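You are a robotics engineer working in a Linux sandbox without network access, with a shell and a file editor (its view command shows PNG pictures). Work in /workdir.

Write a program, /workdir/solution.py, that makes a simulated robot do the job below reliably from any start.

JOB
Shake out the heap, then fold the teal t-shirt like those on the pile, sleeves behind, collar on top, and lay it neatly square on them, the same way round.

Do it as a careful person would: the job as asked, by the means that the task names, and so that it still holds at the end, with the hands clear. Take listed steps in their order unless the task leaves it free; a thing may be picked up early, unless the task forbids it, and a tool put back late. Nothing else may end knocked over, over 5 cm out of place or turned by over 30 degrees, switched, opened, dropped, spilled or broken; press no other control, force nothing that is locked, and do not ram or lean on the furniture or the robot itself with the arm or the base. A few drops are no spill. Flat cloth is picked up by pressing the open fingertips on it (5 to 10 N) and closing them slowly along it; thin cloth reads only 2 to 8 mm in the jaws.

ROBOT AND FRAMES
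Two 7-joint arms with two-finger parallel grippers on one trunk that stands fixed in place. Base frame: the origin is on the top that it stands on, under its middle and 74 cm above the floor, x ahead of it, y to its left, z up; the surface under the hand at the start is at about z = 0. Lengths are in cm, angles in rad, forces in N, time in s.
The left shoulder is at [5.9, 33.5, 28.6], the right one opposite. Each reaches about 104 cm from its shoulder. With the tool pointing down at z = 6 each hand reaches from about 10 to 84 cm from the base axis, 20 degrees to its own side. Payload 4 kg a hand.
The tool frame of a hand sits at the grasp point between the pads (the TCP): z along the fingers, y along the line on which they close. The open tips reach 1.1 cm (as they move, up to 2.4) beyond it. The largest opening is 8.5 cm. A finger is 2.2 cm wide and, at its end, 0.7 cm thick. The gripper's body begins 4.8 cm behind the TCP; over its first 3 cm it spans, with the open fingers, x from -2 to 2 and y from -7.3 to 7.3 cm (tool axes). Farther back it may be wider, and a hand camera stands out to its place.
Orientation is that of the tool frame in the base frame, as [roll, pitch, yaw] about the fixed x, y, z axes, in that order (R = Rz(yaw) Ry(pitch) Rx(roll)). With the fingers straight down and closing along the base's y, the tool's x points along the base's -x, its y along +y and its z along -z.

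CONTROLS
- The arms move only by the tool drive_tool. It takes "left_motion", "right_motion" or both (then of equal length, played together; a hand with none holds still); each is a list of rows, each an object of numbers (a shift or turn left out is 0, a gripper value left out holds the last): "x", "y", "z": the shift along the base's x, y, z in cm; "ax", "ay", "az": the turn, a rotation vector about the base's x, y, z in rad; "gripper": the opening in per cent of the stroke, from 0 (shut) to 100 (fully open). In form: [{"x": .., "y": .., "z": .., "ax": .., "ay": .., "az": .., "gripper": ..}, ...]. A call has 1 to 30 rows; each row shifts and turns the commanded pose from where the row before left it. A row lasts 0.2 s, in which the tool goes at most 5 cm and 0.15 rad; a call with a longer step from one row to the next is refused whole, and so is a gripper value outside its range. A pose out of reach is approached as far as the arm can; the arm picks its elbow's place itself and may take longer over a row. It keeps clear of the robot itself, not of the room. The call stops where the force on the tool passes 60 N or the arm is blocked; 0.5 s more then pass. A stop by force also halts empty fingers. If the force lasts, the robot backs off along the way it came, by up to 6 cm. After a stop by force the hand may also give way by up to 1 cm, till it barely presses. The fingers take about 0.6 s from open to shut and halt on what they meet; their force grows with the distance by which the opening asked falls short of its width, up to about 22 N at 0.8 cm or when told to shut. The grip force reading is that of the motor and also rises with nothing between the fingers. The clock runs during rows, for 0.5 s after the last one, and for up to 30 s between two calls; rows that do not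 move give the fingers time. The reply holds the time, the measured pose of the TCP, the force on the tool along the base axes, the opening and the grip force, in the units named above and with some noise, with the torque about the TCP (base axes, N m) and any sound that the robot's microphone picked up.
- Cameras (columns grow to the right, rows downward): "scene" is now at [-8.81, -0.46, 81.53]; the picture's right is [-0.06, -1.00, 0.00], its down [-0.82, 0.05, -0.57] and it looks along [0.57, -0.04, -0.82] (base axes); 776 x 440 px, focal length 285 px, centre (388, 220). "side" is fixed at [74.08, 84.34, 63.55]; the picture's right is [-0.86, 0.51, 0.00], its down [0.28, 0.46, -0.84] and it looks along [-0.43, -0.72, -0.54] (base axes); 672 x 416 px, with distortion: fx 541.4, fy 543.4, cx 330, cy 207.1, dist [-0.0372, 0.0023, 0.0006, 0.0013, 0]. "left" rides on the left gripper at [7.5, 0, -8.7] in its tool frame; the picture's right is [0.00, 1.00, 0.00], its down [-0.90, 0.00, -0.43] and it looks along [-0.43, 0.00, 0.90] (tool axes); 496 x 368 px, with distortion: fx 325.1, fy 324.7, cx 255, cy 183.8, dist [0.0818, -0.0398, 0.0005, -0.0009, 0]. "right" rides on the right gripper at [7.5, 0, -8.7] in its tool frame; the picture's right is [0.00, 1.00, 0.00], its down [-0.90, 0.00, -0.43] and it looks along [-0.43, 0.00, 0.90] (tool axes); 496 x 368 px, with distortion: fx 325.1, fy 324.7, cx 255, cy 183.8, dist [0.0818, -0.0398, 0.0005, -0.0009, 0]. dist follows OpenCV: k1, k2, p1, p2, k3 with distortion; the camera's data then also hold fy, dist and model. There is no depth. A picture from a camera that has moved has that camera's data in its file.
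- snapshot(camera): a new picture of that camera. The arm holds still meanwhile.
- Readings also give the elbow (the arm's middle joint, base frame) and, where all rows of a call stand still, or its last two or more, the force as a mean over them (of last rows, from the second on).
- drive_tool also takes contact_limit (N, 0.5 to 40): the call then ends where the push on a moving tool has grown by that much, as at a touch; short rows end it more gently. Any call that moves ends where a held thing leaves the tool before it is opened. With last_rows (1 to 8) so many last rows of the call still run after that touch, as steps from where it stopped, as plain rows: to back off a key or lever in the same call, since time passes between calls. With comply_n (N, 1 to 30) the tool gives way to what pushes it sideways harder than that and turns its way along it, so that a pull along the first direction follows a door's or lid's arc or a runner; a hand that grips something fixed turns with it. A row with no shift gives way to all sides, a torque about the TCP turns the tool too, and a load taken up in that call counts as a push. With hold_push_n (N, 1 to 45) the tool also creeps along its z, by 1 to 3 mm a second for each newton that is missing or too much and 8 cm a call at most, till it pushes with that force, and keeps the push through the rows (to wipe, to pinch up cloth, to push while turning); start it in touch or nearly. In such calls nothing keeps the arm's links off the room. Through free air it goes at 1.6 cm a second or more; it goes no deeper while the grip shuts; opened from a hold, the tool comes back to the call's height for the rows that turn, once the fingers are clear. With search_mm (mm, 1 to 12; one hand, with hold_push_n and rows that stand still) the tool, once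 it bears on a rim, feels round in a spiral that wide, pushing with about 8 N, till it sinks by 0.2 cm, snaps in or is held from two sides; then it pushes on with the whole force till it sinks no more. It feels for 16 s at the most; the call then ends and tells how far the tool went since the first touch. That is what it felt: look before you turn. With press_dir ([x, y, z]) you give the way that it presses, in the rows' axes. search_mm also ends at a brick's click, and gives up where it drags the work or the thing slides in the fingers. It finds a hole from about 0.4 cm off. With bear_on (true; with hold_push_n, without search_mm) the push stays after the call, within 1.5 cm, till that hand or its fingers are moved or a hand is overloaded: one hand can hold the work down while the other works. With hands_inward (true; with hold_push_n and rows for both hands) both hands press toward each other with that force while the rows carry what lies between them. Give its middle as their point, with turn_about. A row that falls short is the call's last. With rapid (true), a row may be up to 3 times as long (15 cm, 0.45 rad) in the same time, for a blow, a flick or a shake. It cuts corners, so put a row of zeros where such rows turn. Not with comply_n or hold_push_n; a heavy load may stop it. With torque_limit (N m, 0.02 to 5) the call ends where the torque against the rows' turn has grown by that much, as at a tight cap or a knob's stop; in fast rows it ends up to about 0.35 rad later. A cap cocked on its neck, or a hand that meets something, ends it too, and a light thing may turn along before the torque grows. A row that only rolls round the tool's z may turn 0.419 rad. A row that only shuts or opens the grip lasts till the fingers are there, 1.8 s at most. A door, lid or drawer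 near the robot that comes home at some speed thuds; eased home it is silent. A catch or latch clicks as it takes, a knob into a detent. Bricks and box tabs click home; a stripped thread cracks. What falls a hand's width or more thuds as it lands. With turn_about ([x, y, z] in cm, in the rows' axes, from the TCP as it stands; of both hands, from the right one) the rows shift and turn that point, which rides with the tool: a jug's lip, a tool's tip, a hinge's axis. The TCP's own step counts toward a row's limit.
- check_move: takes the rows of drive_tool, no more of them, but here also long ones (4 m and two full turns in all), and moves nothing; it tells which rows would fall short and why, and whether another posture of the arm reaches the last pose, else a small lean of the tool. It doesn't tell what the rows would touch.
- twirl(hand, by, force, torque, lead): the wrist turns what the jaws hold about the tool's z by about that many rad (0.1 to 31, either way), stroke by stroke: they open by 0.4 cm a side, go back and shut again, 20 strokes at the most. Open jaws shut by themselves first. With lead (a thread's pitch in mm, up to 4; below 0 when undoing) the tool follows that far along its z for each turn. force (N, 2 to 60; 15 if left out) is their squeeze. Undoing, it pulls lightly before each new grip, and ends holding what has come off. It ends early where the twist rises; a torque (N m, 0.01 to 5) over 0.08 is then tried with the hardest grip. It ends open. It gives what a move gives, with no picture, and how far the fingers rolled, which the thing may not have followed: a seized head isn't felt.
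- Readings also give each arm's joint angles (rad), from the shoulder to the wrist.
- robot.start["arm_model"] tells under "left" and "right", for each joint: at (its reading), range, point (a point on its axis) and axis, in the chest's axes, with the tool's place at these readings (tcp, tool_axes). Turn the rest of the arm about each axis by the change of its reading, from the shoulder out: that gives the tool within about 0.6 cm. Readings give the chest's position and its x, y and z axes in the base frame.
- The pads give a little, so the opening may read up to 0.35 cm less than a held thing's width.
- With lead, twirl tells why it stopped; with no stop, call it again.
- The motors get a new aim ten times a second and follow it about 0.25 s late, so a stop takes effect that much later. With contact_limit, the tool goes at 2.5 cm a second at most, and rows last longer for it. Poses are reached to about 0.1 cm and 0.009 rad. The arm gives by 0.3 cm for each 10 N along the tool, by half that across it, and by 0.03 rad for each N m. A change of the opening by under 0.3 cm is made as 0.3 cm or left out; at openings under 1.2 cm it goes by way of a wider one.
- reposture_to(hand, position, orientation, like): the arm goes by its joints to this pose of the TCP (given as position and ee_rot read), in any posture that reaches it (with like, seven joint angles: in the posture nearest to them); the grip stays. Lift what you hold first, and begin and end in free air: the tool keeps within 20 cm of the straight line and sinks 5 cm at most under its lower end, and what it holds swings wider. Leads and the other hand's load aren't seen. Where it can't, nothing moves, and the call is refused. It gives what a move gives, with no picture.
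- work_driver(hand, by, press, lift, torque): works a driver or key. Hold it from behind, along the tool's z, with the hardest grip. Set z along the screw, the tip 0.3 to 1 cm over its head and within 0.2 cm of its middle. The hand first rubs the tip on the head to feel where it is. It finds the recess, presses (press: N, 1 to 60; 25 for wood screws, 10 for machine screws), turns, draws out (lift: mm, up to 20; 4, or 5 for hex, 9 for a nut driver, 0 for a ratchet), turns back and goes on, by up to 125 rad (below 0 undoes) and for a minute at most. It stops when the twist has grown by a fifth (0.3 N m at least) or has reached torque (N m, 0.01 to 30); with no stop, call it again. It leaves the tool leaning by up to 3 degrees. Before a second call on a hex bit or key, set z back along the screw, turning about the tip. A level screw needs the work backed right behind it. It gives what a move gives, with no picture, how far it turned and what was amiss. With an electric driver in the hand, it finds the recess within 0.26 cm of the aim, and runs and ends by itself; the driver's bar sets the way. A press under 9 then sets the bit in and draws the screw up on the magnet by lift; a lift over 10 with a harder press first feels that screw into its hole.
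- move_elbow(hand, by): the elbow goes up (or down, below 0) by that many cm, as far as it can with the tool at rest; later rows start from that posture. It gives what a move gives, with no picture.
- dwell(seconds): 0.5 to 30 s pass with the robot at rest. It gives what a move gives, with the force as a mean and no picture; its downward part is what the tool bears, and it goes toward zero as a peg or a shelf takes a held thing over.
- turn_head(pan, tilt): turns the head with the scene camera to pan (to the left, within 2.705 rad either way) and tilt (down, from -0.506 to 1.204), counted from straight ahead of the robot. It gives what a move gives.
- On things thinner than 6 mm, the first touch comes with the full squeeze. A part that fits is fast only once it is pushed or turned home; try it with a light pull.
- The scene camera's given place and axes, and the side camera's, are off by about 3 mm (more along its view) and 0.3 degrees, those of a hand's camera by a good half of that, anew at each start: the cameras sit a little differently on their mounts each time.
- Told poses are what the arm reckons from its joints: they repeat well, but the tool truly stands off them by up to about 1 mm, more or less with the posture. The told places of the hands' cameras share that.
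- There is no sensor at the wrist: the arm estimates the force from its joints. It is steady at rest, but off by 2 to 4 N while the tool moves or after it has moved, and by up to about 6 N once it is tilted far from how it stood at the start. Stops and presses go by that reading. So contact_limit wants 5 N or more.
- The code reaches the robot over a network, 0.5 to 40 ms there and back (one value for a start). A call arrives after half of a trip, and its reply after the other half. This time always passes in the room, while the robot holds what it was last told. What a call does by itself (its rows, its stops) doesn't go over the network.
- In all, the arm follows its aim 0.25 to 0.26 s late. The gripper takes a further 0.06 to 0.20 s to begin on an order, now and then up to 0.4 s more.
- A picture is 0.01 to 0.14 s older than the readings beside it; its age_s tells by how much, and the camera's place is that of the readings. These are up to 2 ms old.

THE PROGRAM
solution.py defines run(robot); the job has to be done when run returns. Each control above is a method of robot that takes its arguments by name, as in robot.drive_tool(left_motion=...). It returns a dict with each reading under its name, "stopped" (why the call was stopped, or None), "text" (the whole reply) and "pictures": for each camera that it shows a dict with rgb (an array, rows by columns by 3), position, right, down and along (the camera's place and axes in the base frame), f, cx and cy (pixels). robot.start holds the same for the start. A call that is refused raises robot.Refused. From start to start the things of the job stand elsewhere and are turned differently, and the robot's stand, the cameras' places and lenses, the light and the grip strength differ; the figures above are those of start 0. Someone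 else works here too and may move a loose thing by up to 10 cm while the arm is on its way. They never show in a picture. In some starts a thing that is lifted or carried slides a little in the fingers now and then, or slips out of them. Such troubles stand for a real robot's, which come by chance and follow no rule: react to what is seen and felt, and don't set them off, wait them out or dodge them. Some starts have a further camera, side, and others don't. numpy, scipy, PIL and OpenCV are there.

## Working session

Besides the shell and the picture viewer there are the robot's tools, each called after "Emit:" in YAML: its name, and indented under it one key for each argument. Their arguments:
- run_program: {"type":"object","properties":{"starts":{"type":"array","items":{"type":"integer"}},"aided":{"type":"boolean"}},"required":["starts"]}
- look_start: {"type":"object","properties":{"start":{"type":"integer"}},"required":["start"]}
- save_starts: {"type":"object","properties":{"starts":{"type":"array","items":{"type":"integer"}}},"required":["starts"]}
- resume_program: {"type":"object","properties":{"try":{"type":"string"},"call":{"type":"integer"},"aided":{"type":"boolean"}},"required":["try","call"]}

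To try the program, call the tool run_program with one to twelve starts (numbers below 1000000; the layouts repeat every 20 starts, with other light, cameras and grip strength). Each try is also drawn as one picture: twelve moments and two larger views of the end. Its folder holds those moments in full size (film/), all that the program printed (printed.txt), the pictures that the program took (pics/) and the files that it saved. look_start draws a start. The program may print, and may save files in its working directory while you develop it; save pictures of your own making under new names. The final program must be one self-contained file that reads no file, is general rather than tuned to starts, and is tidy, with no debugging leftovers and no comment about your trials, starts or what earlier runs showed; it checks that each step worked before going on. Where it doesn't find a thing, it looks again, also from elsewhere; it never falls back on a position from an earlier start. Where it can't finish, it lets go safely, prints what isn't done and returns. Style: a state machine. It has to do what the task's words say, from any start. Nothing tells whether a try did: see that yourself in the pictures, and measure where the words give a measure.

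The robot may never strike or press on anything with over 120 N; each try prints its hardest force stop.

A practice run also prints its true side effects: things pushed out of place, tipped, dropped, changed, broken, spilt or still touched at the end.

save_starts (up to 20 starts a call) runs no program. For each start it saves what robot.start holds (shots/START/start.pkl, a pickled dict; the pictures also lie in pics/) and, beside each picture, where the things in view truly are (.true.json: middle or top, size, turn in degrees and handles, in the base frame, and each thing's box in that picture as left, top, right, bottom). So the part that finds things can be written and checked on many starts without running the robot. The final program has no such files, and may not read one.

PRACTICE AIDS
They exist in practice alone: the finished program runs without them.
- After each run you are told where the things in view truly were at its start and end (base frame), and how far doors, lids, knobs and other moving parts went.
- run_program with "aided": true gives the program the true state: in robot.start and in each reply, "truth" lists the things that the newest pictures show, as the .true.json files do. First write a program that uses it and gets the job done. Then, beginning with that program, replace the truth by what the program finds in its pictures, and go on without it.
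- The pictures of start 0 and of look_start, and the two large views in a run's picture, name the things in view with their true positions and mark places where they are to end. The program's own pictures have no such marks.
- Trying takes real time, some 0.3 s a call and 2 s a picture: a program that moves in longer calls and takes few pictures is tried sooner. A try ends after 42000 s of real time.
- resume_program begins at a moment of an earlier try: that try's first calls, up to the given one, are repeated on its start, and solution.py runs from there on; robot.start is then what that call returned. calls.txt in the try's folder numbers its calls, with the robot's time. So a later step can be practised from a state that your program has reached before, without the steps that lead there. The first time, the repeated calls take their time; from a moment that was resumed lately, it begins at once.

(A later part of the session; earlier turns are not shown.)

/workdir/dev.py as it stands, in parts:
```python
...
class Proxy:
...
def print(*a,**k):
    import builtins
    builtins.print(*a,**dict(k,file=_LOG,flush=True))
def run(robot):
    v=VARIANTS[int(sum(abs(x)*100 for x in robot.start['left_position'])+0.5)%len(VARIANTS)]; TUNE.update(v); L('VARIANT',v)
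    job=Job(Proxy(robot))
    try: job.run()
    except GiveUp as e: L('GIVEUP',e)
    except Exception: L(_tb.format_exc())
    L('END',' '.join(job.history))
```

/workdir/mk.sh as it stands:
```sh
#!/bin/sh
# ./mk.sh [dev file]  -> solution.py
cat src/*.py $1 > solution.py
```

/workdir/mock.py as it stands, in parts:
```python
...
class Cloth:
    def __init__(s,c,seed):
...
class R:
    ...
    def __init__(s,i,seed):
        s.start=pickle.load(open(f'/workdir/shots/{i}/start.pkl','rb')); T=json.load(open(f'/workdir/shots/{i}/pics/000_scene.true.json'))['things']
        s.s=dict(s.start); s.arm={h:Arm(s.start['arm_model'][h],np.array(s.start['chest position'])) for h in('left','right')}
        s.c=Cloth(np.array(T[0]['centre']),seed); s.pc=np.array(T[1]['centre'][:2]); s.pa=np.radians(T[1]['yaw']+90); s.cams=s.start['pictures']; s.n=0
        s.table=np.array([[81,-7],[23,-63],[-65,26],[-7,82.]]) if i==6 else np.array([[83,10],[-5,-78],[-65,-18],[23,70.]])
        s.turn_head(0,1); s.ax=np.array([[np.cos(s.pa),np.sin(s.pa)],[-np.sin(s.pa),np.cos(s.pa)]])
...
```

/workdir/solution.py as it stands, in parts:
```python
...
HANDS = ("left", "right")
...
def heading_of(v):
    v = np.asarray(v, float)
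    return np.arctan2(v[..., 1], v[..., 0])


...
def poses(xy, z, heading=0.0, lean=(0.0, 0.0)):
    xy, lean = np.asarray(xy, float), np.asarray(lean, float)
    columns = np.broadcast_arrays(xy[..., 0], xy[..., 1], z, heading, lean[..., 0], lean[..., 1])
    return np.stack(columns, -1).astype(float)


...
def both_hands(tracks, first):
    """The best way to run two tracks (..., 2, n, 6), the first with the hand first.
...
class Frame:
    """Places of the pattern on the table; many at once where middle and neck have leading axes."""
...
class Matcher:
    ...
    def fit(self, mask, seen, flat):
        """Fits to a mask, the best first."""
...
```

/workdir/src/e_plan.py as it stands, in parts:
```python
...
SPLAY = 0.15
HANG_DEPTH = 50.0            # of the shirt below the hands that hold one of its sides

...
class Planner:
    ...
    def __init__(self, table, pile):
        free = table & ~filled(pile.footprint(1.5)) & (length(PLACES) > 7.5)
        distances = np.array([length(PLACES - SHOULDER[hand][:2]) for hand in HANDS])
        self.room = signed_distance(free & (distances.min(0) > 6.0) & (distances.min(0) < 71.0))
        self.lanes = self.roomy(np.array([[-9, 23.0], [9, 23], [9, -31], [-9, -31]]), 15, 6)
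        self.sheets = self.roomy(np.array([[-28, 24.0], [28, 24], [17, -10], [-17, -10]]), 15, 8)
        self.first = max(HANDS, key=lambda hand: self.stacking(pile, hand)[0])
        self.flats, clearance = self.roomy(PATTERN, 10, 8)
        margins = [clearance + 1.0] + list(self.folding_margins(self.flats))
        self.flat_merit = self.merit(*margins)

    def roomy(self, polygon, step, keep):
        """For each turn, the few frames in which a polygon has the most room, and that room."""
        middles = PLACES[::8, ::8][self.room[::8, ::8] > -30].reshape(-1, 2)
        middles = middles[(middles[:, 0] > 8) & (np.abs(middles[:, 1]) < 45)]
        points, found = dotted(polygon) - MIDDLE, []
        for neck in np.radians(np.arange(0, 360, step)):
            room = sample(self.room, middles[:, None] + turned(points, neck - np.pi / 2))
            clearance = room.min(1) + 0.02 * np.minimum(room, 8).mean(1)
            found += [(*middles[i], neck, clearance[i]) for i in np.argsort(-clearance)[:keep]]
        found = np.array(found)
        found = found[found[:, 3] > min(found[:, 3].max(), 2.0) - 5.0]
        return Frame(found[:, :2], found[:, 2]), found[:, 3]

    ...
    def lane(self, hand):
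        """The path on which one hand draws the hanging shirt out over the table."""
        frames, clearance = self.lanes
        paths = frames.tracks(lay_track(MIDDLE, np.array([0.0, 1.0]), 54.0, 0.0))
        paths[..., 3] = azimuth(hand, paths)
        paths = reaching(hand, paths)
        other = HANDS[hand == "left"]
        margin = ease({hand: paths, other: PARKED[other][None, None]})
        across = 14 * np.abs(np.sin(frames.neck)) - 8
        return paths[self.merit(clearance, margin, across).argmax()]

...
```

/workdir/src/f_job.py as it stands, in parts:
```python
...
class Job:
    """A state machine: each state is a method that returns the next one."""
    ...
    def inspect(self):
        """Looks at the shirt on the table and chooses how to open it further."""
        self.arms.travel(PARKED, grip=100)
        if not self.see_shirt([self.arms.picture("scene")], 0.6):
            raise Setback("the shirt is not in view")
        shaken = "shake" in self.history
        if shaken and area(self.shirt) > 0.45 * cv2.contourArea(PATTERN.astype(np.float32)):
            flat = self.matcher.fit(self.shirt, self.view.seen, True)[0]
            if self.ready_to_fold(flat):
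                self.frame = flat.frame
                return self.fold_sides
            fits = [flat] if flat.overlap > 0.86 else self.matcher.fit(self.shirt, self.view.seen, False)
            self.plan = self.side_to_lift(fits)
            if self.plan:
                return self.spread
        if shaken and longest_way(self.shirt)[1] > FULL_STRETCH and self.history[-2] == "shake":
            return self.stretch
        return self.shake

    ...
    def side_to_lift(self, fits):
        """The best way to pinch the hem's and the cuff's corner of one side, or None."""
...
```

```bash
cd /workdir && cat mock.py && cat vis.py sh.py && ls runs && cat runs/mock_0_1/log.txt | cut -c1-220 | head -80
```

```text
import pickle,sys,os,json,runpy,numpy as np,cv2
sys.path.insert(0,'/workdir')
from kin import *
import vis
from scipy.spatial import Delaunay
HALF=np.array([[17,0],[17,26.5],[20.6,25.2],[27.5,33],[16.3,41.8],[6.5,45.5],[2.5,44]]); PAT=np.r_[HALF,HALF[::-1]*[-1,1]]
class Cloth:
    def __init__(s,c,seed):
        rim=np.concatenate([np.linspace(a,b,int(np.linalg.norm(b-a)/2)+1,endpoint=False) for a,b in zip(PAT,np.roll(PAT,-1,0))])
        ins=lambda p:cv2.pointPolygonTest(PAT.astype(np.float32),(float(p[0]),float(p[1])),True)
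        g=[(u+(j%2),v) for j,v in enumerate(np.arange(0,46,1.75)) for u in np.arange(-28,28,2.)]
        s.uv=np.r_[rim,[p for p in g if ins(p)>1.0]]; t=Delaunay(s.uv).simplices; s.t=np.array([k for k in t if ins(s.uv[k].mean(0))>0.05])
        e=np.unique(np.sort(np.r_[s.t[:,:2],s.t[:,1:],s.t[:,::2]],1),axis=0); D=np.linalg.norm(s.uv[:,None]-s.uv,axis=2)
        b=np.argwhere(np.triu((D>3.2)&(D<3.7))); s.e=np.r_[e,b]; s.k=np.r_[np.ones(len(e)),np.full(len(b),0.004)]; s.l=D[s.e[:,0],s.e[:,1]]; s.D=D
        r=np.random.RandomState(seed); s.x=np.c_[s.uv-[0,23],np.full(len(s.uv),.3)]
        for i in range(4):
            a=r.rand()*6.28; n=np.array([np.cos(a),np.sin(a),0]); s.x-=np.r_[s.x.mean(0)[:2],0]; d=s.x@n-r.rand()*4; m=d>0; s.x[m]-=2*d[m,None]*n; s.x[m,2]+=.01
        s.x[:,:2]+=c[:2]-s.x[:,:2].mean(0); s.v=np.zeros_like(s.x); s.held={}; s.order=r.rand(len(s.x))*0; s.time=0
        import scipy.sparse as sp
        n=len(s.e); s.G=sp.csr_matrix((np.r_[np.ones(n),-np.ones(n)],(np.r_[np.arange(n),np.arange(n)],np.r_[s.e[:,0],s.e[:,1]]))); s.GT=s.G.T.tocsr()
    def step(s,tips0,tips1,floor):
        if not s.held and np.abs(s.v).max()<1: return
        N=100; dt=.2/N
        for i in range(N):
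            s.v[:,2]-=981*dt; s.v*=0.992; p=s.x+s.v*dt
            for it in range(3):
                for h,(idx,off) in s.held.items(): p[idx]=tips0[h][0]+(tips1[h][0]-tips0[h][0])*(i+1)/N+off@tips1[h][1].T
                d=s.G@p; L=np.sqrt((d*d).sum(1))+1e-9; p-=s.GT@(d*(s.k*(L-s.l)/L*0.25)[:,None])
            fl=floor(p); pen=fl-p[:,2]; m=(pen>0)&(s.x[:,2]>fl-1); dxy=(p-s.x)[m,:2]; n=np.linalg.norm(dxy,axis=1)+1e-9
            p[m,:2]-=dxy*np.minimum(1,0.9*pen[m]/n)[:,None]; p[m,2]=fl[m]
            s.v=(p-s.x)/dt; s.x=p
        s.time+=.2; s.order[s.x[:,2]>floor(s.x)+.7]=s.time
class R:
    class Refused(Exception): pass
    def __init__(s,i,seed):
        s.start=pickle.load(open(f'/workdir/shots/{i}/start.pkl','rb')); T=json.load(open(f'/workdir/shots/{i}/pics/000_scene.true.json'))['things']
        s.s=dict(s.start); s.arm={h:Arm(s.start['arm_model'][h],np.array(s.start['chest position'])) for h in('left','right')}
        s.c=Cloth(np.array(T[0]['centre']),seed); s.pc=np.array(T[1]['centre'][:2]); s.pa=np.radians(T[1]['yaw']+90); s.cams=s.start['pictures']; s.n=0
        s.table=np.array([[81,-7],[23,-63],[-65,26],[-7,82.]]) if i==6 else np.array([[83,10],[-5,-78],[-65,-18],[23,70.]])
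        s.turn_head(0,1); s.ax=np.array([[np.cos(s.pa),np.sin(s.pa)],[-np.sin(s.pa),np.cos(s.pa)]])
    def floor(s,p):
        q=np.abs((p[:,:2]-s.pc)@s.ax.T); return np.where((q[:,0]<12.2)&(q[:,1]<10.7),5.2,0.3)
    def pose(s,h): return np.array(s.s[h+'_position']),Rot.from_euler('xyz',s.s[h+'_ee_rot']).as_matrix()
    def tips(s): return {h:(s.pose(h)[0]+2.4*s.pose(h)[1][:,2],s.pose(h)[1]) for h in('left','right')}
    def drive_tool(s,left_motion=None,right_motion=None,rapid=False,contact_limit=None,hold_push_n=None,**k):
        M={h:m for h,m in(('left',left_motion),('right',right_motion)) if m}; n=len(next(iter(M.values()))); assert n<=30 and all(len(m)==n for m in M.values()); s.s['stopped']=None
        json.dumps(M)
        for i in range(n):
            t0=s.tips()
            for h,rows in M.items():
                r=rows[i]; p,Rm=s.pose(h); q=np.array(s.s[h+'_joint angles'])
                d=np.array([r.get(a,0) for a in 'xyz']); w=np.array([r.get('a'+a,0) for a in 'xyz'])
                assert np.linalg.norm(d)<=(15 if rapid else 5) and np.linalg.norm(w)<=(.45 if rapid else .15)
                p=p+d; Rm=rotv(w)@Rm
                if hold_push_n: p[2]=(s.floor(p[None])[0]+0.1)-2.4*Rm[2,2]
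                q0=q.copy(); q0[2]=0; q,e=s.arm[h].ik(p,Rm,q,q0=q0)
                if e>0.02: print('IK short',s.n,h,p.round(1),round(e,2),q.round(2))
                s.s[h+'_position']=p.tolist(); s.s[h+'_ee_rot']=Rot.from_matrix(Rm).as_euler('xyz').tolist(); s.s[h+'_joint angles']=q.tolist(); s.s[h+'_elbow']=s.arm[h].fk(q)[2][3].tolist()
                if 'gripper' in r:
                    assert 0<=r['gripper']<=100
                    if r['gripper']==0 and h not in s.c.held and s.s[h+'_grip_width']>0:
                        l=(s.c.x-(p+2.4*Rm[:,2]))@Rm; idx=np.where((np.abs(l[:,0])<1.6)&(np.abs(l[:,1])<2.2)&(np.abs(l[:,2])<2.5))[0]
                        s.s[h+'_grip_width']=0.4 if len(idx) else 0
                        if len(idx):
                            d=s.c.x[idx]-s.c.x.mean(0); far=l[idx,1]*np.sign(l[:,1].mean()); off=np.c_[l[idx,0],np.zeros(len(idx)),-(far.max()-far)*0.8-0.3]; s.c.held[h]=(idx,off)
                    elif r['gripper']>0: s.c.held.pop(h,None); s.s[h+'_grip_width']=r['gripper']*.085
            s.c.step(t0,s.tips(),s.floor); s.s['clock']+=.2
            if contact_limit and len(s.c.held)==2:
                a,b=[v[0] for v in s.c.held.values()]
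                if (np.linalg.norm(s.c.x[a][:,None]-s.c.x[b],axis=2)-s.c.D[np.ix_(a,b)]).max()>1: s.s['stopped']='contact'; break
        for i in range(2): s.c.step(s.tips(),s.tips(),s.floor)
        s.s['clock']+=.5; s.n+=1; return dict(s.s)
    def snapshot(s,camera):
        c=dict(s.cams[camera]); s.n+=1
        if camera in('left','right'):
            p,Rm=s.pose(camera); c.update(position=p+Rm@[7.5,0,-8.7],right=Rm@[0,1,0],down=Rm@[-.902,0,-.432],along=Rm@[-.432,0,.902])
        im=np.zeros_like(c['rgb']); im[:]=(150,60,50)
        def poly(P,col):
            u,v=vis.project(dict(c,dist=None) if len(P)>30 else c,P)
            if u.min()>-9e3: cv2.fillPoly(im,[(np.c_[u,v]*16).astype(np.int32)],col,shift=4)
        T=np.concatenate([np.linspace(a,b,10) for a,b in zip(s.table,np.roll(s.table,-1,0))]); T[:,0]=np.maximum(T[:,0],-20); T=np.c_[T,np.zeros(len(T))]
        u,v=vis.project(dict(c,dist=None),T); k=u>-9e3; cv2.fillConvexPoly(im,cv2.convexHull(np.c_[u,v][k].astype(np.int32)),(140,160,158))
        box=np.array([[1,1],[1,-1],[-1,-1],[-1,1.]]); W=lambda q,z:np.c_[s.pc+q@s.ax,np.full(len(q),z)]
        poly(W(box*[14.2,11.5],.8),(200,155,100))
        for z in np.arange(1,5,.5): poly(W(box*[12.2,10.7],z),(30,120,128))
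        a=np.linspace(0,6.28,20); poly(W(np.c_[np.cos(a),np.sin(a)]*4-[3.4,0],4.6),(225,200,40))
        X=s.c.x[s.c.t]; U=s.c.uv[s.c.t]; nrm=np.cross(X[:,1]-X[:,0],X[:,2]-X[:,0]); sg=np.sign(np.cross(np.c_[U[:,1]-U[:,0],np.zeros(len(U))],np.c_[U[:,2]-U[:,0],np.zeros(len(U))])[:,2])
        front=(nrm*(c['position']-X[:,0])).sum(1)*sg<0; u,v=vis.project(c,X); ord_=np.argsort(X[:,:,2].mean(1).round(0)+1e-4*s.c.order[s.c.t].mean(1))
        for k in ord_:
            if u[k].min()>-9e3: cv2.fillConvexPoly(im,(np.c_[u[k],v[k]]*16).astype(np.int32),(225,200,40) if front[k] and np.linalg.norm(U[k].mean(0)-[0,30])<4 else ((35,135,140) if front[k] else (28,115,122)),shift=4)
        c['rgb']=im; vis.save(f'pics/{s.n:03d}_{camera}.png',im); a=dict(s.s); a['pictures']={camera:c}
        K=lambda p:s.c.x[np.argmin(np.linalg.norm(s.c.uv-p,axis=1))].round(1).tolist()
        a['truth']=[dict(name='teal t-shirt',own_corners=[K(p) for p in([17,0],[-17,0],[27.5,33],[-27.5,33])],neck=K([0,44]),lies_open=0,top_z=0)]; return a
    def turn_head(s,pan,tilt):
        c=dict(s.cams['scene']); f=np.array([np.cos(pan),np.sin(pan),0]); z=np.array([0,0,1.])
        c.update(position=np.array([-9.1,0,81.2]),right=np.cross(f,z),along=f*np.cos(tilt)-z*np.sin(tilt),down=-f*np.sin(tilt)-z*np.cos(tilt)); s.cams=dict(s.cams,scene=c); s.n+=1; return dict(s.s)
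    def dwell(s,seconds): return dict(s.s)
if __name__=='__main__':
    d=f'/workdir/runs/mock_{sys.argv[1]}_{sys.argv[2]}'; os.system(f'rm -rf {d}; mkdir -p {d}/pics'); os.chdir(d)
    runpy.run_path('/workdir/solution.py')['run'](R(int(sys.argv[1]),int(sys.argv[2])))
import numpy as np, cv2, pickle, json
from PIL import Image
def project(cam,P):
    P=np.asarray(P,float); d=P-np.asarray(cam['position'])
    x=d@np.asarray(cam['right']); y=d@np.asarray(cam['down']); z=d@np.asarray(cam['along'])
    ok=z>1; z=np.where(ok,z,1)
    x=x/z;y=y/z
    if cam.get('dist') is not None:
        k1,k2,p1,p2,k3=cam['dist']; r2=x*x+y*y
        ok&=r2<1.3
        f=1+k1*r2+k2*r2**2+k3*r2**3
        x,y=x*f+2*p1*x*y+p2*(r2+2*x*x), y*f+p1*(r2+2*y*y)+2*p2*x*y
    u=cam['cx']+cam['f']*x; v=cam['cy']+cam.get('fy',cam['f'])*y
    return np.where(ok,u,-1e4),np.where(ok,v,-1e4)
def ortho(cam,x0,x1,y0,y1,s=5,z=0):
    # up = +x, left = +y
    xs=np.arange(x1,x0,-1/s); ys=np.arange(y1,y0,-1/s)
    X,Y=np.meshgrid(xs,ys,indexing='ij')
    u,v=project(cam,np.stack([X,Y,np.full_like(X,z)],-1))
    return cv2.remap(cam['rgb'],u.astype(np.float32),v.astype(np.float32),cv2.INTER_CUBIC)
def grid(im,x1,y1,s,step=10):
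    im=im.copy()
    H,W=im.shape[:2]
    for x in range(int(np.floor(x1/step))*step,int(x1-H/s),-step):
        r=int((x1-x)*s); im[r,::4]=(255,255,0); cv2.putText(im,str(x),(0,r),0,0.35,(255,255,0))
    for y in range(int(np.floor(y1/step))*step,int(y1-W/s),-step):
        c=int((y1-y)*s); im[::4,c]=(255,255,0); cv2.putText(im,str(y),(c,10),0,0.35,(255,255,0))
    return im
def load(p):
    c=json.load(open(p.replace('.png','.json')))
    c['rgb']=np.array(Image.open(p).convert('RGB')); return c
def sheet(ims,n):
    h=max(i.shape[0] for i in ims); w=max(i.shape[1] for i in ims)
    W=np.zeros((h*((len(ims)+n-1)//n),w*n,3),np.uint8)
    for k,i in enumerate(ims):
        if i.ndim==2: i=np.dstack([i]*3)
        W[k//n*h:k//n*h+i.shape[0],k%n*w:k%n*w+i.shape[1]]=i
    return W
def save(p,im): Image.fromarray(im).save(p)
import sys,glob
from vis import *
# sh.py run cam-filter ncols scale [idx...]
d=sys.argv[1]; fs=sorted(glob.glob(f'runs/{d}/pics/*.png'))
fs=[f for f in fs if any(k in f.split('/')[-1] for k in sys.argv[2].split(',')) and '/000_' not in f]
sc=float(sys.argv[4]); ims=[]
for f in fs:
    im=load(f)['rgb']
    im=cv2.resize(im,None,fx=sc,fy=sc,interpolation=cv2.INTER_AREA if sc<1 else cv2.INTER_CUBIC)
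    cv2.putText(im,f.split('/')[-1][:-4],(2,14),0,0.5,(255,255,0),1); ims.append(im)
save('v/a.png',sheet(ims,int(sys.argv[3])))
002_start6
003_start0
004_start0
005_start0
005_start1
005_start4
mock_0_1
VARIANT {}
STATE survey
  1 0s clk 0.0 turn_ 0 ['pan', 'tilt'] l[47.9, 57.4, 27.9] w8.53 F[0.0, 0.0, 0.0] q3=0.6 q7=-2.4 r[37.4, 4.4, 27.2] w8.53 F[0.0, 0.0, 0.0] q3=0.0 q7=2.3 
  2 0s clk 3.1 drive 13 ['rapid'] l[42.0, 44.0, 30.4] w8.5 F[0.0, 0.0, 0.0] q3=-0.0 q7=0.3 r[42.0, -44.0, 30.4] w8.5 F[0.0, 0.0, 0.0] q3=0.1 q7=0.3 
  3 snap scene [[40.5, -4.1, 0.3], [25.0, -4.2, 0.3], [19.6, 8.2, 0.3], [40.4, 3.2, 0.3]] neck [27.5, 9.9, 0.3] open 0 top 0
  4 1s clk 5.6 drive 10 ['rapid'] l[42.0, 44.0, 30.4] w8.5 F[0.0, 0.0, 0.0] q3=-0.0 q7=0.3 r[24.8, 20.7, 36.9] w8.5 F[0.0, 0.0, 0.0] q3=-0.0 q7=-0.0 
  5 snap right [[40.5, -4.1, 0.3], [25.0, -4.2, 0.3], [19.6, 8.2, 0.3], [40.4, 3.2, 0.3]] neck [27.5, 9.9, 0.3] open 0 top 0
  6 1s clk 6.9 drive 4 ['rapid'] l[42.0, 44.0, 30.4] w8.5 F[0.0, 0.0, 0.0] q3=-0.0 q7=0.3 r[29.6, 34.3, 36.9] w8.5 F[0.0, 0.0, 0.0] q3=0.0 q7=0.0 
  7 snap right [[40.5, -4.1, 0.3], [25.0, -4.2, 0.3], [19.6, 8.2, 0.3], [40.4, 3.2, 0.3]] neck [27.5, 9.9, 0.3] open 0 top 0
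  pile [29.4, 42.4] collar -45.5 [25.0, 22.2] top 4.1 emblem [-3.4, 0.1]
STATE inspect
  8 2s clk 9.6 drive 11 ['rapid'] l[42.0, 44.0, 30.4] w8.5 F[0.0, 0.0, 0.0] q3=-0.0 q7=0.3 r[42.0, -44.0, 30.4] w8.5 F[0.0, 0.0, 0.0] q3=0.1 q7=0.3 
  9 snap scene [[40.5, -4.1, 0.3], [25.0, -4.2, 0.3], [19.6, 8.2, 0.3], [40.4, 3.2, 0.3]] neck [27.5, 9.9, 0.3] open 0 top 0
  shirt area 376 long 32.9
STATE shake
  10 3s clk 12.5 drive 12 ['rapid'] l[42.0, 44.0, 30.4] w4.675000000000001 F[0.0, 0.0, 0.0] q3=-0.0 q7=0.3 r[21.4, 8.4, 4.0] w4.675000000000001 F[0.0, 0.0, 0.0] q3=-0.0 q7=-1.3 
  11 3s clk 15.6 drive 13 ['hold_p', 'press_'] l[42.0, 44.0, 30.4] w4.675000000000001 F[0.0, 0.0, 0.0] q3=-0.0 q7=0.3 r[21.4, 8.4, 2.8] w0.4 F[0.0, 0.0, 0.0] q3=-0.0 q7=-1.3 
  12 4s clk 19.3 drive 16 ['rapid'] l[42.0, 44.0, 30.4] w4.675000000000001 F[0.0, 0.0, 0.0] q3=-0.0 q7=0.3 r[23.8, -37.7, 61.2] w0.4 F[0.0, 0.0, 0.0] q3=0.1 q7=-0.8 
  15 5s clk 23.4 drive 18 ['rapid'] l[42.0, 44.0, 30.4] w4.675000000000001 F[0.0, 0.0, 0.0] q3=-0.0 q7=0.3 r[25.0, 24.0, 11.6] w5.95 F[0.0, 0.0, 0.0] q3=0.0 q7=-0.0 
STATE inspect
  16 6s clk 25.9 drive 10 ['rapid'] l[42.0, 44.0, 30.4] w8.5 F[0.0, 0.0, 0.0] q3=-0.0 q7=0.3 r[42.0, -44.0, 30.6] w8.5 F[0.0, 0.0, 0.0] q3=0.1 q7=0.3 
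  17 snap scene [[30.5, -16.6, 0.3], [32.4, -29.8, 1.7], [25.3, 18.9, 0.3], [27.8, -12.7, 0.3]] neck [28.0, 11.7, 0.5] open 0 top 0
  shirt area 509 long 51.6
STATE stretch
  ease 0.8
  ease -7.8
  18 6s clk 28.8 drive 12 ['rapid'] l[26.1, 18.4, 3.6] w4.25 F[0.0, 0.0, 0.0] q3=-0.0 q7=0.7 r[32.5, -27.9, 3.8] w4.25 F[0.0, 0.0, 0.0] q3=-0.0 q7=1.6 
  19 6s clk 31.5 drive 11 ['hold_p', 'press_'] l[26.1, 18.4, 2.8] w0.4 F[0.0, 0.0, 0.0] q3=-0.0 q7=0.8 r[32.5, -27.9, 2.8] w0.4 F[0.0, 0.0, 0.0] q3=-0.0 q7=1.6 
  20 7s clk 33.6 drive 8 ['rapid'] l[44.0, 22.4, 46.6] w0.4 F[0.0, 0.0, 0.0] q3=0.0 q7=1.3 r[44.0, -22.4, 46.6] w0.4 F[0.0, 0.0, 0.0] q3=0.0 q7=1.3 
  23 8s clk 34.9 drive 11 ['contac'] l[44.0, 24.3, 46.6] w0.4 F[0.0, 0.0, 0.0] q3=0.0 q7=1.3 r[44.0, -24.3, 46.6] w0.4 F[0.0, 0.0, 0.0] q3=0.0 q7=1.3 contact
  24 8s clk 36.4 drive 5 ['rapid'] l[44.0, 23.7, 46.6] w0.4 F[0.0, 0.0, 0.0] q3=0.0 q7=1.3 r[44.0, -23.7, 46.6] w0.4 F[0.0, 0.0, 0.0] q3=0.0 q7=1.3 
  lay merit 1.5 [47.0, -11.0] 330.0
  lay merit 2.5 [33.0, 19.0] 105.0
  27 10s clk 42.1 drive 26 [] l[55.9, 25.1, 3.4] w0.4 F[0.0, 0.0, 0.0] q3=-0.0 q7=2.7 r[10.1, 12.9, 3.4] w0.4 F[0.0, 0.0, 0.0] q3=0.0 q7=-1.2 
  30 11s clk 43.6 drive 5 [] l[54.6, 30.0, 11.4] w3.825 F[0.0, 0.0, 0.0] q3=-0.0 q7=2.8 r[8.9, 17.7, 11.4] w3.825 F[0.0, 0.0, 0.0] q3=0.0 q7=-1.2 
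STATE inspect
  31 11s clk 46.5 drive 12 ['rapid'] l[42.0, 44.0, 30.4] w8.5 F[0.0, 0.0, 0.0] q3=0.0 q7=0.3 r[42.0, -44.0, 30.4] w8.5 F[0.0, 0.0, 0.0] q3=0.1 q7=0.3 
  32 snap scene [[35.9, -5.8, 0.3], [11.7, 11.7, 0.7], [59.3, 22.6, 0.3], [39.3, -7.7, 0.3]] neck [53.6, 16.0, 0.3] open 0 top 0
  shirt area 866 long 49.2
  fits ['c8.77 o0.60 e45', 'c9.46 o0.58 e35'] [36.1, 17.7] -124.0
  fits ['c1.18 o0.87 e6', 'c1.23 o0.87 e5', 'c1.42 o0.85 e6', 'c1.57 o0.84 e43'] [33.9, 20.3] -17.5
  ease -1.1
  ease 0.3
STATE spread
  33 11s clk 49.8 drive 14 ['rapid'] l[13.4, 11.3, 3.2] w3.825 F[0.0, 0.0, 0.0] q3=-0.0 q7=-0.7 r[39.3, -5.6, 3.2] w3.825 F[0.0, 0.0, 0.0] q3=-0.0 q7=1.8 
  34 12s clk 52.5 drive 11 ['hold_p', 'press_'] l[13.4, 11.3, 2.8] w0.4 F[0.0, 0.0, 0.0] q3=-0.0 q7=-0.7 r[39.3, -5.6, 2.8] w0.4 F[0.0, 0.0, 0.0] q3=-0.0 q7=1.8 
  35 13s clk 55.0 drive 10 ['rapid'] l[43.2, 16.3, 58.5] w0.4 F[0.0, 0.0, 0.0] q3=0.1 q7=1.2 r[43.2, -16.3, 58.5] w0.4 F[0.0, 0.0, 0.0] q3=0.0 q7=1.2 
  38 13s clk 55.7 drive 10 ['contac'] l[43.2, 16.8, 58.5] w0.4 F[0.0, 0.0, 0.0] q3=0.0 q7=1.2 r[43.2, -16.8, 58.5] w0.4 F[0.0, 0.0, 0.0] q3=0.0 q7=1.2 contact
  39 14s clk 57.2 drive 5 ['rapid'] l[43.2, 16.2, 58.5] w0.4 F[0.0, 0.0, 0.0] q3=0.0 q7=1.2 r[43.2, -16.2, 58.5] w0.4 F[0.0, 0.0, 0.0] q3=0.0 q7=1.2 
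  42 snap scene [[39.5, 18.9, 29.3], [43.4, 17.8, 58.0], [48.1, 0.7, 10.9], [43.3, -17.4, 58.1]] neck [43.8, -14.7, 29.3] open 0 top 0
  lay merit -1.3 [37.0, 5.0] 220.0
  43 16s clk 63.7 drive 30 [] l[61.0, 8.7, 4.6] w0.4 F[0.0, 0.0, 0.0] q3=0.0 q7=1.7 r[43.8, -18.1, 4.6] w0.4 F[0.0, 0.0, 0.0] q3=-0.0 q7=0.6 
  44 16s clk 64.4 drive 1 [] l[63.1, 7.3, 3.4] w0.4 F[0.0, 0.0, 0.0] q3=0.0 q7=1.7 r[45.9, -19.4, 3.4] w0.4 F[0.0, 0.0, 0.0] q3=-0.0 q7=0.7 
  47 17s clk 65.9 drive 5 [] l[67.3, 4.6, 11.4] w3.825 F[0.0, 0.0, 0.0] q3=0.0 q7=1.7 r[50.1, -22.1, 11.4] w3.825 F[0.0, 0.0, 0.0] q3=-0.0 q7=0.8 
STATE inspect
  48 17s clk 68.4 drive 10 ['rapid'] l[42.0, 44.0, 30.4] w8.5 F[0.0, 0.0, 0.0] q3=0.1 q7=0.3 r[42.0, -44.0, 30.4] w8.5 F[0.0, 0.0, 0.0] q3=0.0 q7=0.3 
  49 snap scene [[45.1, 23.9, 0.3], [64.9, 6.1, 0.3], [18.1, 23.8, 0.3], [46.7, -20.4, 0.3]] neck [23.9, -4.8, 0.3] open 0 top 0
  shirt area 1343 long 52.2
  fits ['c3.99 o0.80 e10', 'c5.81 o0.74 e53'] [39.5, 5.7] -144.9
  fits ['c1.85 o0.88 e8', 'c1.89 o0.87 e9', 'c2.08 o0.86 e6', 'c2.14 o0.85 e7'] [39.9, 7.4] -142.7
STATE shake
  50 17s clk 71.5 drive 13 ['rapid'] l[42.0, 44.0, 30.4] w4.675000000000001 F[0.0, 0.0, 0.0] q3=0.0 q7=0.3 r[18.4, 21.5, 4.0] w4.675000000000001 F[0.0, 0.0, 0.0] q3=0.0 q7=-2.5 
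  51 18s clk 74.6 drive 13 ['hold_p', 'press_'] l[42.0, 44.0, 30.4] w4.675000000000001 F[0.0, 0.0, 0.0] q3=0.0 q7=0.3 r[18.4, 21.5, 2.8] w0.4 F[0.0, 0.0, 0.0] q3=0.0 q7=-2.5 
  52 19s clk 78.5 drive 17 ['rapid'] l[42.0, 44.0, 30.4] w4.675000000000001 F[0.0, 0.0, 0.0] q3=0.0 q7=0.3 r[23.8, -37.7, 61.2] w0.4 F[0.0, 0.0, 0.0] q3=0.1 q7=-0.8 
  55 20s clk 82.6 drive 18 ['rapid'] l[42.0, 44.0, 30.4] w4.675000000000001 F[0.0, 0.0, 0.0] q3=0.0 q7=0.3 r[25.0, 24.0, 11.6] w5.95 F[0.0, 0.0, 0.0] q3=0.0 q7=-0.0 
STATE inspect
  56 21s clk 85.1 drive 10 ['rapid'] l[42.0, 44.0, 30.4] w8.5 F[0.0, 0.0, 0.0] q3=0.0 q7=0.3 r[42.0, -44.0, 30.6] w8.5 F[0.0, 0.0, 0.0] q3=0.1 q7=0.3 
  57 snap scene [[24.5, -16.1, 0.3], [27.4, -29.9, 0.3], [26.3, 19.0, 0.3], [18.9, -32.0, 1.3]] neck [26.2, -7.0, 2.3] open 0 top 0
  shirt area 534 long 51.5
STATE stretch
  ease -9.3
  ease -7.4
STATE shake
  58 21s clk 88.4 drive 14 ['rapid'] l[20.0, -30.4, 4.0] w4.675000000000001 F[0.0, 0.0, 0.0] q3=-0.0 q7=0.5 r[42.0, -44.0, 30.6] w4.675000000000001 F[0.0, 0.0, 0.0] q3=0.0 q7=0.3 
  59 21s clk 91.5 drive 13 ['hold_p', 'press_'] l[20.0, -30.4, 2.8] w0.4 F[0.0, 0.0, 0.0] q3=-0.0 q7=0.5 r[42.0, -44.0, 30.6] w4.675000000000001 F[0.0, 0.0, 0.0] q3=0.0 q7=0.3 
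  60 22s clk 95.4 drive 17 ['rapid'] l[52.4, 24.6, 61.3] w0.4 F[0.0, 0.0, 0.0] q3=0.1 q7=0.0 r[42.0, -44.0, 30.6] w4.675000000000001 F[0.0, 0.0, 0.0] q3=0.0 q7=0.3 
  63 24s clk 99.5 drive 18 ['rapid'] l[22.5, -29.3, 11.6] w5.95 F[0.0, 0.0, 0.0] q3=0.0 q7=-0.1 r[42.0, -44.0, 30.6] w4.675000000000001 F[0.0, 0.0, 0.0] q3=0.0 q7=0.3 
STATE inspect
  64 24s clk 102.2 drive 11 ['rapid'] l[42.0, 44.0, 30.6] w8.5 F[0.0, 0.0, 0.0] q3=0.1 q7=0.3 r[42.0, -44.0, 30.6] w8.5 F[0.0, 0.0, 0.0] q3=0.0 q7=0.3 
  65 snap scene [[43.9, 23.7, 0.3], [44.4, 3.7, 0.3], [50.8, 19.7, 0.3], [26.8, -24.0, 0.3]] neck [36.7, -1.9, 0.3] open 0 top 0
```

View /workdir/start0/pics/000_scene.png

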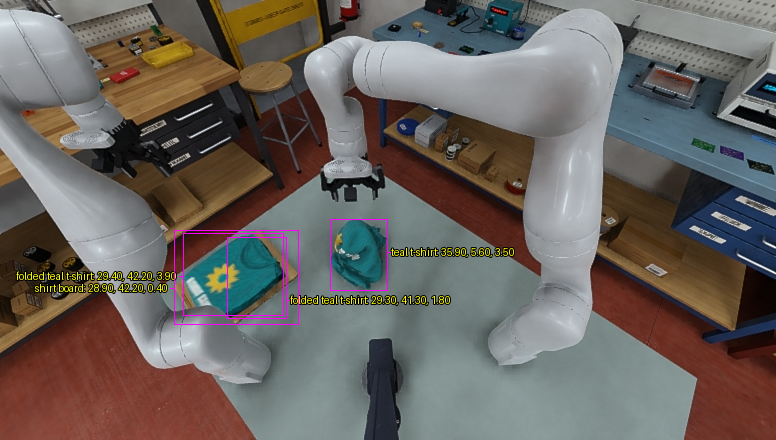

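```bash
cd /workdir && python3 - <<'E'
import re
p='src/e_plan.py'; s=open(p).read()
s=s.replace('''        self.lanes = self.roomy(np.array([[-9, 23.0], [9, 23], [9, -31], [-9, -31]]), 15, 6)
        self.sheets = self.roomy(np.array([[-28, 24.0], [28, 24], [17, -10], [-17, -10]]), 15, 8)
''','''        self.lanes = self.places(LANE, [(LANE_ENDS[0], LANE_ENDS[1] + [u, 0]) for u in (-4, 4)])
        self.sheets = self.places(SHEET, [SHEET[:2], SHEET[1:3], SHEET[::3]])
''')
s=s.replace('''    def roomy(self, polygon, step, keep):''','''    def places(self, polygon, pairs):
        """Frames for a shape of the shirt, and their merit where it is to be pinched again at pairs of points."""
        frames, clearance = self.roomy(polygon, 15, 60)
        margins = [clearance]
        for pair in pairs:
            tracks = frames.tracks(poses(np.array(pair), 0.0, heading_of(pair[1] - pair[0]))[:, None])
            margins.append(np.maximum(*(both_hands(tracks, hand)[0] for hand in HANDS)) - 1.0)
        merit = self.merit(*margins)
        best = np.argsort(-merit)[:200]
        return Frame(frames.middle[best], frames.neck[best]), merit[best]

    def roomy(self, polygon, step, keep):''')
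s=s.replace('''HANG_DEPTH = 50.0 ''','''LANE = np.array([[-9, 23.0], [9, 23], [9, -31], [-9, -31]])          # the shirt drawn out by one hand
LANE_ENDS = np.array([[0, 21.0], [0, -29]])
SHEET = np.array([[-27, 23.0], [27, 23], [16, -9], [-16, -9]])       # the shirt folded on its diagonal
HANG_DEPTH = 50.0 ''')
s=s.replace('''        across = 14 * np.abs(np.sin(frames.neck)) - 8
        return paths[self.merit(clearance, margin, across).argmax()]''','''        return paths[self.merit(clearance, margin).argmax()]''')
open(p,'w').write(s)
p='src/f_job.py'; s=open(p).read()
s=s.replace('''            fits = [flat] if flat.overlap > 0.86 else self.matcher.fit(self.shirt, self.view.seen, False)
            self.plan = self.side_to_lift(fits)
''','''            fits = sorted([flat] + self.matcher.fit(self.shirt, self.view.seen, False), key=lambda fit: fit.cost)
            self.plan = self.side_to_lift(fits)
''')
open(p,'w').write(s)
p='mock.py'; s=open(p).read()
s=s.replace("        for i in range(4):\n","        for i in range(0 if FLAT else 4):\n")
s=s.replace("s.x[:,:2]+=c[:2]-s.x[:,:2].mean(0);","s.x[:,:2]+=c[:2]-s.x[:,:2].mean(0)\n        if FLAT: a=np.radians(FLAT[2]-90); s.x[:,:2]=(s.uv-[0,23])@np.array([[np.cos(a),np.sin(a)],[-np.sin(a),np.cos(a)]])+FLAT[:2]\n       ")
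s=s.replace("class Cloth:","FLAT=eval(os.environ.get('FLAT','None'))\nclass Cloth:")
s=s.replace("    runpy.run_path('/workdir/solution.py')['run'](","    runpy.run_path('/workdir/solution.py',init_globals=dict(PRE=['shake'] if FLAT else []))['run'](")
open(p,'w').write(s)
p='dev.py'; s=open(p).read()
s=s.replace("    job=Job(Proxy(robot))\n","    job=Job(Proxy(robot)); job.history+=globals().get('PRE',[])\n")
open(p,'w').write(s)
E
./mk.sh dev.py; (FLAT="[34,-2,130]" python3 mock.py 0 2 > /tmp/m2.txt 2>&1 &) ; FLAT="[38,4,220]" python3 mock.py 0 3 2>&1 | tail; sleep 5; cat /tmp/m2.txt | tail; cut -c1-200 runs/mock_0_2/log.txt | sed 's/F\[0.0, 0.0, 0.0\] //g' | head -70
```

```text
VARIANT {}
STATE survey
  1 0s clk 0.0 turn_ 0 ['pan', 'tilt'] l[47.9, 57.4, 27.9] w8.53 q3=0.6 q7=-2.4 r[37.4, 4.4, 27.2] w8.53 q3=0.0 q7=2.3 
  2 0s clk 3.1 drive 13 ['rapid'] l[42.0, 44.0, 30.4] w8.5 q3=-0.0 q7=0.3 r[42.0, -44.0, 30.4] w8.5 q3=0.1 q7=0.3 
  3 snap scene [[61.8, -8.7, 0.3], [35.8, -30.5, 0.3], [48.6, 23.3, 0.3], [6.5, -12.0, 0.3]] neck [19.9, 13.6, 0.3] open 0 top 0
  4 1s clk 5.2 drive 8 ['rapid'] l[31.5, 18.5, 36.9] w8.5 q3=-0.0 q7=1.6 r[42.0, -44.0, 30.4] w8.5 q3=0.0 q7=0.3 
  5 snap left [[61.8, -8.7, 0.3], [35.8, -30.5, 0.3], [48.6, 23.3, 0.3], [6.5, -12.0, 0.3]] neck [19.9, 13.6, 0.3] open 0 top 0
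survey: the pile is not where it seemed to be
STATE let_go
  6 1s clk 6.5 drive 4 [] l[31.5, 18.5, 42.9] w5.1000000000000005 q3=-0.0 q7=1.5 r[42.0, -44.0, 36.4] w5.1000000000000005 q3=0.0 q7=0.3 
STATE survey
  7 1s clk 6.5 turn_ 0 ['pan', 'tilt'] l[31.5, 18.5, 42.9] w5.1000000000000005 q3=-0.0 q7=1.5 r[42.0, -44.0, 36.4] w5.1000000000000005 q3=0.0 q7=0.3 
  8 1s clk 8.6 drive 8 ['rapid'] l[42.0, 44.0, 30.4] w8.5 q3=0.0 q7=0.3 r[42.0, -44.0, 30.4] w8.5 q3=-0.0 q7=0.3 
  9 snap scene [[61.8, -8.7, 0.3], [35.8, -30.5, 0.3], [48.6, 23.3, 0.3], [6.5, -12.0, 0.3]] neck [19.9, 13.6, 0.3] open 0 top 0
  10 1s clk 10.7 drive 8 ['rapid'] l[31.5, 18.5, 36.9] w8.5 q3=-0.0 q7=1.6 r[42.0, -44.0, 30.4] w8.5 q3=-0.0 q7=0.3 
  11 snap left [[61.8, -8.7, 0.3], [35.8, -30.5, 0.3], [48.6, 23.3, 0.3], [6.5, -12.0, 0.3]] neck [19.9, 13.6, 0.3] open 0 top 0
survey: the pile is not where it seemed to be
STATE let_go
  12 1s clk 12.0 drive 4 [] l[31.5, 18.5, 42.9] w5.1000000000000005 q3=-0.0 q7=1.5 r[42.0, -44.0, 36.4] w5.1000000000000005 q3=0.0 q7=0.3 
STATE survey
  13 1s clk 12.0 turn_ 0 ['pan', 'tilt'] l[31.5, 18.5, 42.9] w5.1000000000000005 q3=-0.0 q7=1.5 r[42.0, -44.0, 36.4] w5.1000000000000005 q3=0.0 q7=0.3 
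  14 1s clk 14.1 drive 8 ['rapid'] l[42.0, 44.0, 30.4] w8.5 q3=0.0 q7=0.3 r[42.0, -44.0, 30.4] w8.5 q3=-0.0 q7=0.3 
  15 snap scene [[61.8, -8.7, 0.3], [35.8, -30.5, 0.3], [48.6, 23.3, 0.3], [6.5, -12.0, 0.3]] neck [19.9, 13.6, 0.3] open 0 top 0
  16 1s clk 16.2 drive 8 ['rapid'] l[31.5, 18.5, 36.9] w8.5 q3=-0.0 q7=1.6 r[42.0, -44.0, 30.4] w8.5 q3=-0.0 q7=0.3 
  17 snap left [[61.8, -8.7, 0.3], [35.8, -30.5, 0.3], [48.6, 23.3, 0.3], [6.5, -12.0, 0.3]] neck [19.9, 13.6, 0.3] open 0 top 0
survey: the pile is not where it seemed to be
STATE let_go
  18 1s clk 17.5 drive 4 [] l[31.5, 18.5, 42.9] w5.1000000000000005 q3=-0.0 q7=1.5 r[42.0, -44.0, 36.4] w5.1000000000000005 q3=0.0 q7=0.3 
STATE survey
  19 1s clk 17.5 turn_ 0 ['pan', 'tilt'] l[31.5, 18.5, 42.9] w5.1000000000000005 q3=-0.0 q7=1.5 r[42.0, -44.0, 36.4] w5.1000000000000005 q3=0.0 q7=0.3 
  20 1s clk 19.6 drive 8 ['rapid'] l[42.0, 44.0, 30.4] w8.5 q3=0.0 q7=0.3 r[42.0, -44.0, 30.4] w8.5 q3=-0.0 q7=0.3 
  21 snap scene [[61.8, -8.7, 0.3], [35.8, -30.5, 0.3], [48.6, 23.3, 0.3], [6.5, -12.0, 0.3]] neck [19.9, 13.6, 0.3] open 0 top 0
  22 2s clk 21.7 drive 8 ['rapid'] l[31.5, 18.5, 36.9] w8.5 q3=-0.0 q7=1.6 r[42.0, -44.0, 30.4] w8.5 q3=-0.0 q7=0.3 
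  23 snap left [[61.8, -8.7, 0.3], [35.8, -30.5, 0.3], [48.6, 23.3, 0.3], [6.5, -12.0, 0.3]] neck [19.9, 13.6, 0.3] open 0 top 0
survey: the pile is not where it seemed to be
STATE let_go
  24 2s clk 23.0 drive 4 [] l[31.5, 18.5, 42.9] w5.1000000000000005 q3=-0.0 q7=1.5 r[42.0, -44.0, 36.4] w5.1000000000000005 q3=0.0 q7=0.3 
STATE survey
  25 2s clk 23.0 turn_ 0 ['pan', 'tilt'] l[31.5, 18.5, 42.9] w5.1000000000000005 q3=-0.0 q7=1.5 r[42.0, -44.0, 36.4] w5.1000000000000005 q3=0.0 q7=0.3 
  26 2s clk 25.1 drive 8 ['rapid'] l[42.0, 44.0, 30.4] w8.5 q3=0.0 q7=0.3 r[42.0, -44.0, 30.4] w8.5 q3=-0.0 q7=0.3 
  27 snap scene [[61.8, -8.7, 0.3], [35.8, -30.5, 0.3], [48.6, 23.3, 0.3], [6.5, -12.0, 0.3]] neck [19.9, 13.6, 0.3] open 0 top 0
  28 2s clk 27.2 drive 8 ['rapid'] l[31.5, 18.5, 36.9] w8.5 q3=-0.0 q7=1.6 r[42.0, -44.0, 30.4] w8.5 q3=-0.0 q7=0.3 
  29 snap left [[61.8, -8.7, 0.3], [35.8, -30.5, 0.3], [48.6, 23.3, 0.3], [6.5, -12.0, 0.3]] neck [19.9, 13.6, 0.3] open 0 top 0
survey: the pile is not where it seemed to be
STATE let_go
  30 2s clk 28.5 drive 4 [] l[31.5, 18.5, 42.9] w5.1000000000000005 q3=-0.0 q7=1.5 r[42.0, -44.0, 36.4] w5.1000000000000005 q3=0.0 q7=0.3 
STATE survey
  31 2s clk 28.5 turn_ 0 ['pan', 'tilt'] l[31.5, 18.5, 42.9] w5.1000000000000005 q3=-0.0 q7=1.5 r[42.0, -44.0, 36.4] w5.1000000000000005 q3=0.0 q7=0.3 
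  32 2s clk 30.6 drive 8 ['rapid'] l[42.0, 44.0, 30.4] w8.5 q3=0.0 q7=0.3 r[42.0, -44.0, 30.4] w8.5 q3=-0.0 q7=0.3 
  33 snap scene [[61.8, -8.7, 0.3], [35.8, -30.5, 0.3], [48.6, 23.3, 0.3], [6.5, -12.0, 0.3]] neck [19.9, 13.6, 0.3] open 0 top 0
  34 2s clk 32.7 drive 8 ['rapid'] l[31.5, 18.5, 36.9] w8.5 q3=-0.0 q7=1.6 r[42.0, -44.0, 30.4] w8.5 q3=-0.0 q7=0.3 
  35 snap left [[61.8, -8.7, 0.3], [35.8, -30.5, 0.3], [48.6, 23.3, 0.3], [6.5, -12.0, 0.3]] neck [19.9, 13.6, 0.3] open 0 top 0
survey: the pile is not where it seemed to be
STATE let_go
  36 2s clk 34.0 drive 4 [] l[31.5, 18.5, 42.9] w5.1000000000000005 q3=-0.0 q7=1.5 r[42.0, -44.0, 36.4] w5.1000000000000005 q3=0.0 q7=0.3 
STATE survey
  37 2s clk 34.0 turn_ 0 ['pan', 'tilt'] l[31.5, 18.5, 42.9] w5.1000000000000005 q3=-0.0 q7=1.5 r[42.0, -44.0, 36.4] w5.1000000000000005 q3=0.0 q7=0.3 
  38 3s clk 36.1 drive 8 ['rapid'] l[42.0, 44.0, 30.4] w8.5 q3=0.0 q7=0.3 r[42.0, -44.0, 30.4] w8.5 q3=-0.0 q7=0.3 
  39 snap scene [[61.8, -8.7, 0.3], [35.8, -30.5, 0.3], [48.6, 23.3, 0.3], [6.5, -12.0, 0.3]] neck [19.9, 13.6, 0.3] open 0 top 0
  40 3s clk 38.2 drive 8 ['rapid'] l[31.5, 18.5, 36.9] w8.5 q3=-0.0 q7=1.6 r[42.0, -44.0, 30.4] w8.5 q3=-0.0 q7=0.3 
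  41 snap left [[61.8, -8.7, 0.3], [35.8, -30.5, 0.3], [48.6, 23.3, 0.3], [6.5, -12.0, 0.3]] neck [19.9, 13.6, 0.3] open 0 top 0
survey: the pile is not where it seemed to be
STATE let_go
  42 3s clk 39.5 drive 4 [] l[31.5, 18.5, 42.9] w5.1000000000000005 q3=-0.0 q7=1.5 r[42.0, -44.0, 36.4] w5.1000000000000005 q3=0.0 q7=0.3 
STATE survey
  43 3s clk 39.5 turn_ 0 ['pan', 'tilt'] l[31.5, 18.5, 42.9] w5.1000000000000005 q3=-0.0 q7=1.5 r[42.0, -44.0, 36.4] w5.1000000000000005 q3=0.0 q7=0.3 
  44 3s clk 41.6 drive 8 ['rapid'] l[42.0, 44.0, 30.4] w8.5 q3=0.0 q7=0.3 r[42.0, -44.0, 30.4] w8.5 q3=-0.0 q7=0.3 
  45 snap scene [[61.8, -8.7, 0.3], [35.8, -30.5, 0.3], [48.6, 23.3, 0.3], [6.5, -12.0, 0.3]] neck [19.9, 13.6, 0.3] open 0 top 0
  46 3s clk 43.7 drive 8 ['rapid'] l[31.5, 18.5, 36.9] w8.5 q3=-0.0 q7=1.6 r[42.0, -44.0, 30.4] w8.5 q3=-0.0 q7=0.3 
  47 snap left [[61.8, -8.7, 0.3], [35.8, -30.5, 0.3], [48.6, 23.3, 0.3], [6.5, -12.0, 0.3]] neck [19.9, 13.6, 0.3] open 0 top 0
```

```bash
cd /workdir && python3 - <<'E'
p='mock.py'; s=open(p).read()
s=s.replace("def __init__(s,c,seed):\n        rim","def __init__(s,c,seed,FLAT=None):\n        rim")
s=s.replace("        c=dict(s.cams[camera]); s.n+=1\n","        c=dict(s.cams[camera]); s.n+=1; s.k=getattr(s,'k',0)+1\n        if FLAT and s.k==4: s.c=Cloth(np.zeros(3),0,FLAT)\n")
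open(p,'w').write(s)
E
cat > lg.py <<'E'
import sys,re
# lg.py run [level] [from] [to]: 0 = states and notes, 1 = + moves compact
d=sys.argv[1]; lv=int(sys.argv[2]) if len(sys.argv)>2 else 0
a,b=(int(sys.argv[3]),int(sys.argv[4])) if len(sys.argv)>3 else (0,9999)
n=0; out=[]
for l in open(f'runs/{d}/log.txt'):
    l=l.rstrip(); m=re.match(r'  (\d+) ',l)
    if m: n=int(m[1])
    if not a<=n<=b: continue
    if m:
        if ' snap ' in l:
            if lv>=2: out.append(l)
            continue
        if lv<1:
            if not re.search(r'q7=\S+ ?$',l): out.append('  STOP '+str(n)+' '+l.split('q7=')[-1][4:90])
            continue
        l=re.sub(r' \d+s clk','',l); l=re.sub(r"[\[\]',]",'',l); l=re.sub(r'(w\d+\.\d\d)\d+',r'\1',l); l=l.replace(' F0.0 0.0 0.0','').replace('drive ','')
        if lv<2: l=re.sub(r' q3=\S+ q7=\S+','',l)
    if l.startswith('STATE'): l=f'{n} {l[6:].upper()}'
    if 'TEXT' in l: l=l[:160]
    out.append(l)
print('\n'.join(out) if lv else re.sub(r'\n  +',' | ','\n'.join(out)))
E
(FLAT="[34,-2,130]" python3 mock.py 0 2 > /tmp/m2.txt 2>&1 &) ; FLAT="[38,4,220]" python3 mock.py 0 3 2>&1 | tail; sleep 3; cat /tmp/m2.txt | tail; python3 lg.py mock_0_2 0 | head -30;  python3 lg.py mock_0_3 0 | head -30
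```

```text
VARIANT {}
0 SURVEY | pile [29.4, 42.4] collar -45.5 [25.0, 22.2] top 4.1 emblem [-3.4, 0.1]
7 INSPECT | shirt area 1689 long 55.3 | fits ['c0.08 o0.99 e0', 'c5.00 o0.78 e56'] [33.8, -2.1] 129.6
9 FOLD_SIDES | shirt area 1696 long 55.0 | fits ['c0.07 o0.99 e0', 'c5.06 o0.78 e56'] [34.0, -1.9] 130.4 | ease 8.9 | shirt area 1258 long 51.0 | ease 2.9
25 FOLD_HALF | shirt area 796 long 47.7 | ease 3.1
33 STACK | pile [29.5, 42.2] collar -47.5 [24.8, 22.0] top 4.6 emblem [-3.5, -0.0] | shirt area 387 long 27.3 | ease -0.3
51 CHECK_STACK
END shake survey inspect fold_sides fold_half stack check_stack
VARIANT {}
0 SURVEY | pile [29.4, 42.4] collar -45.5 [25.0, 22.2] top 4.1 emblem [-3.4, 0.1]
7 INSPECT | shirt area 1704 long 55.2 | fits ['c0.08 o0.99 e0', 'c5.11 o0.78 e55'] [37.8, 3.9] -140.1
9 FOLD_SIDES | shirt area 1680 long 55.2 | fits ['c0.08 o0.99 e0', 'c5.02 o0.79 e55'] [38.1, 4.2] -140.4 | ease 4.1 | shirt area 1240 long 51.1 | ease 7.8
25 FOLD_HALF | shirt area 806 long 47.7 | ease 3.1
33 STACK | pile [29.5, 42.2] collar -47.5 [24.8, 22.0] top 4.6 emblem [-3.5, -0.0] | shirt area 413 long 28.0 | ease -3.5
51 CHECK_STACK
END shake survey inspect fold_sides fold_half stack check_stack
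```

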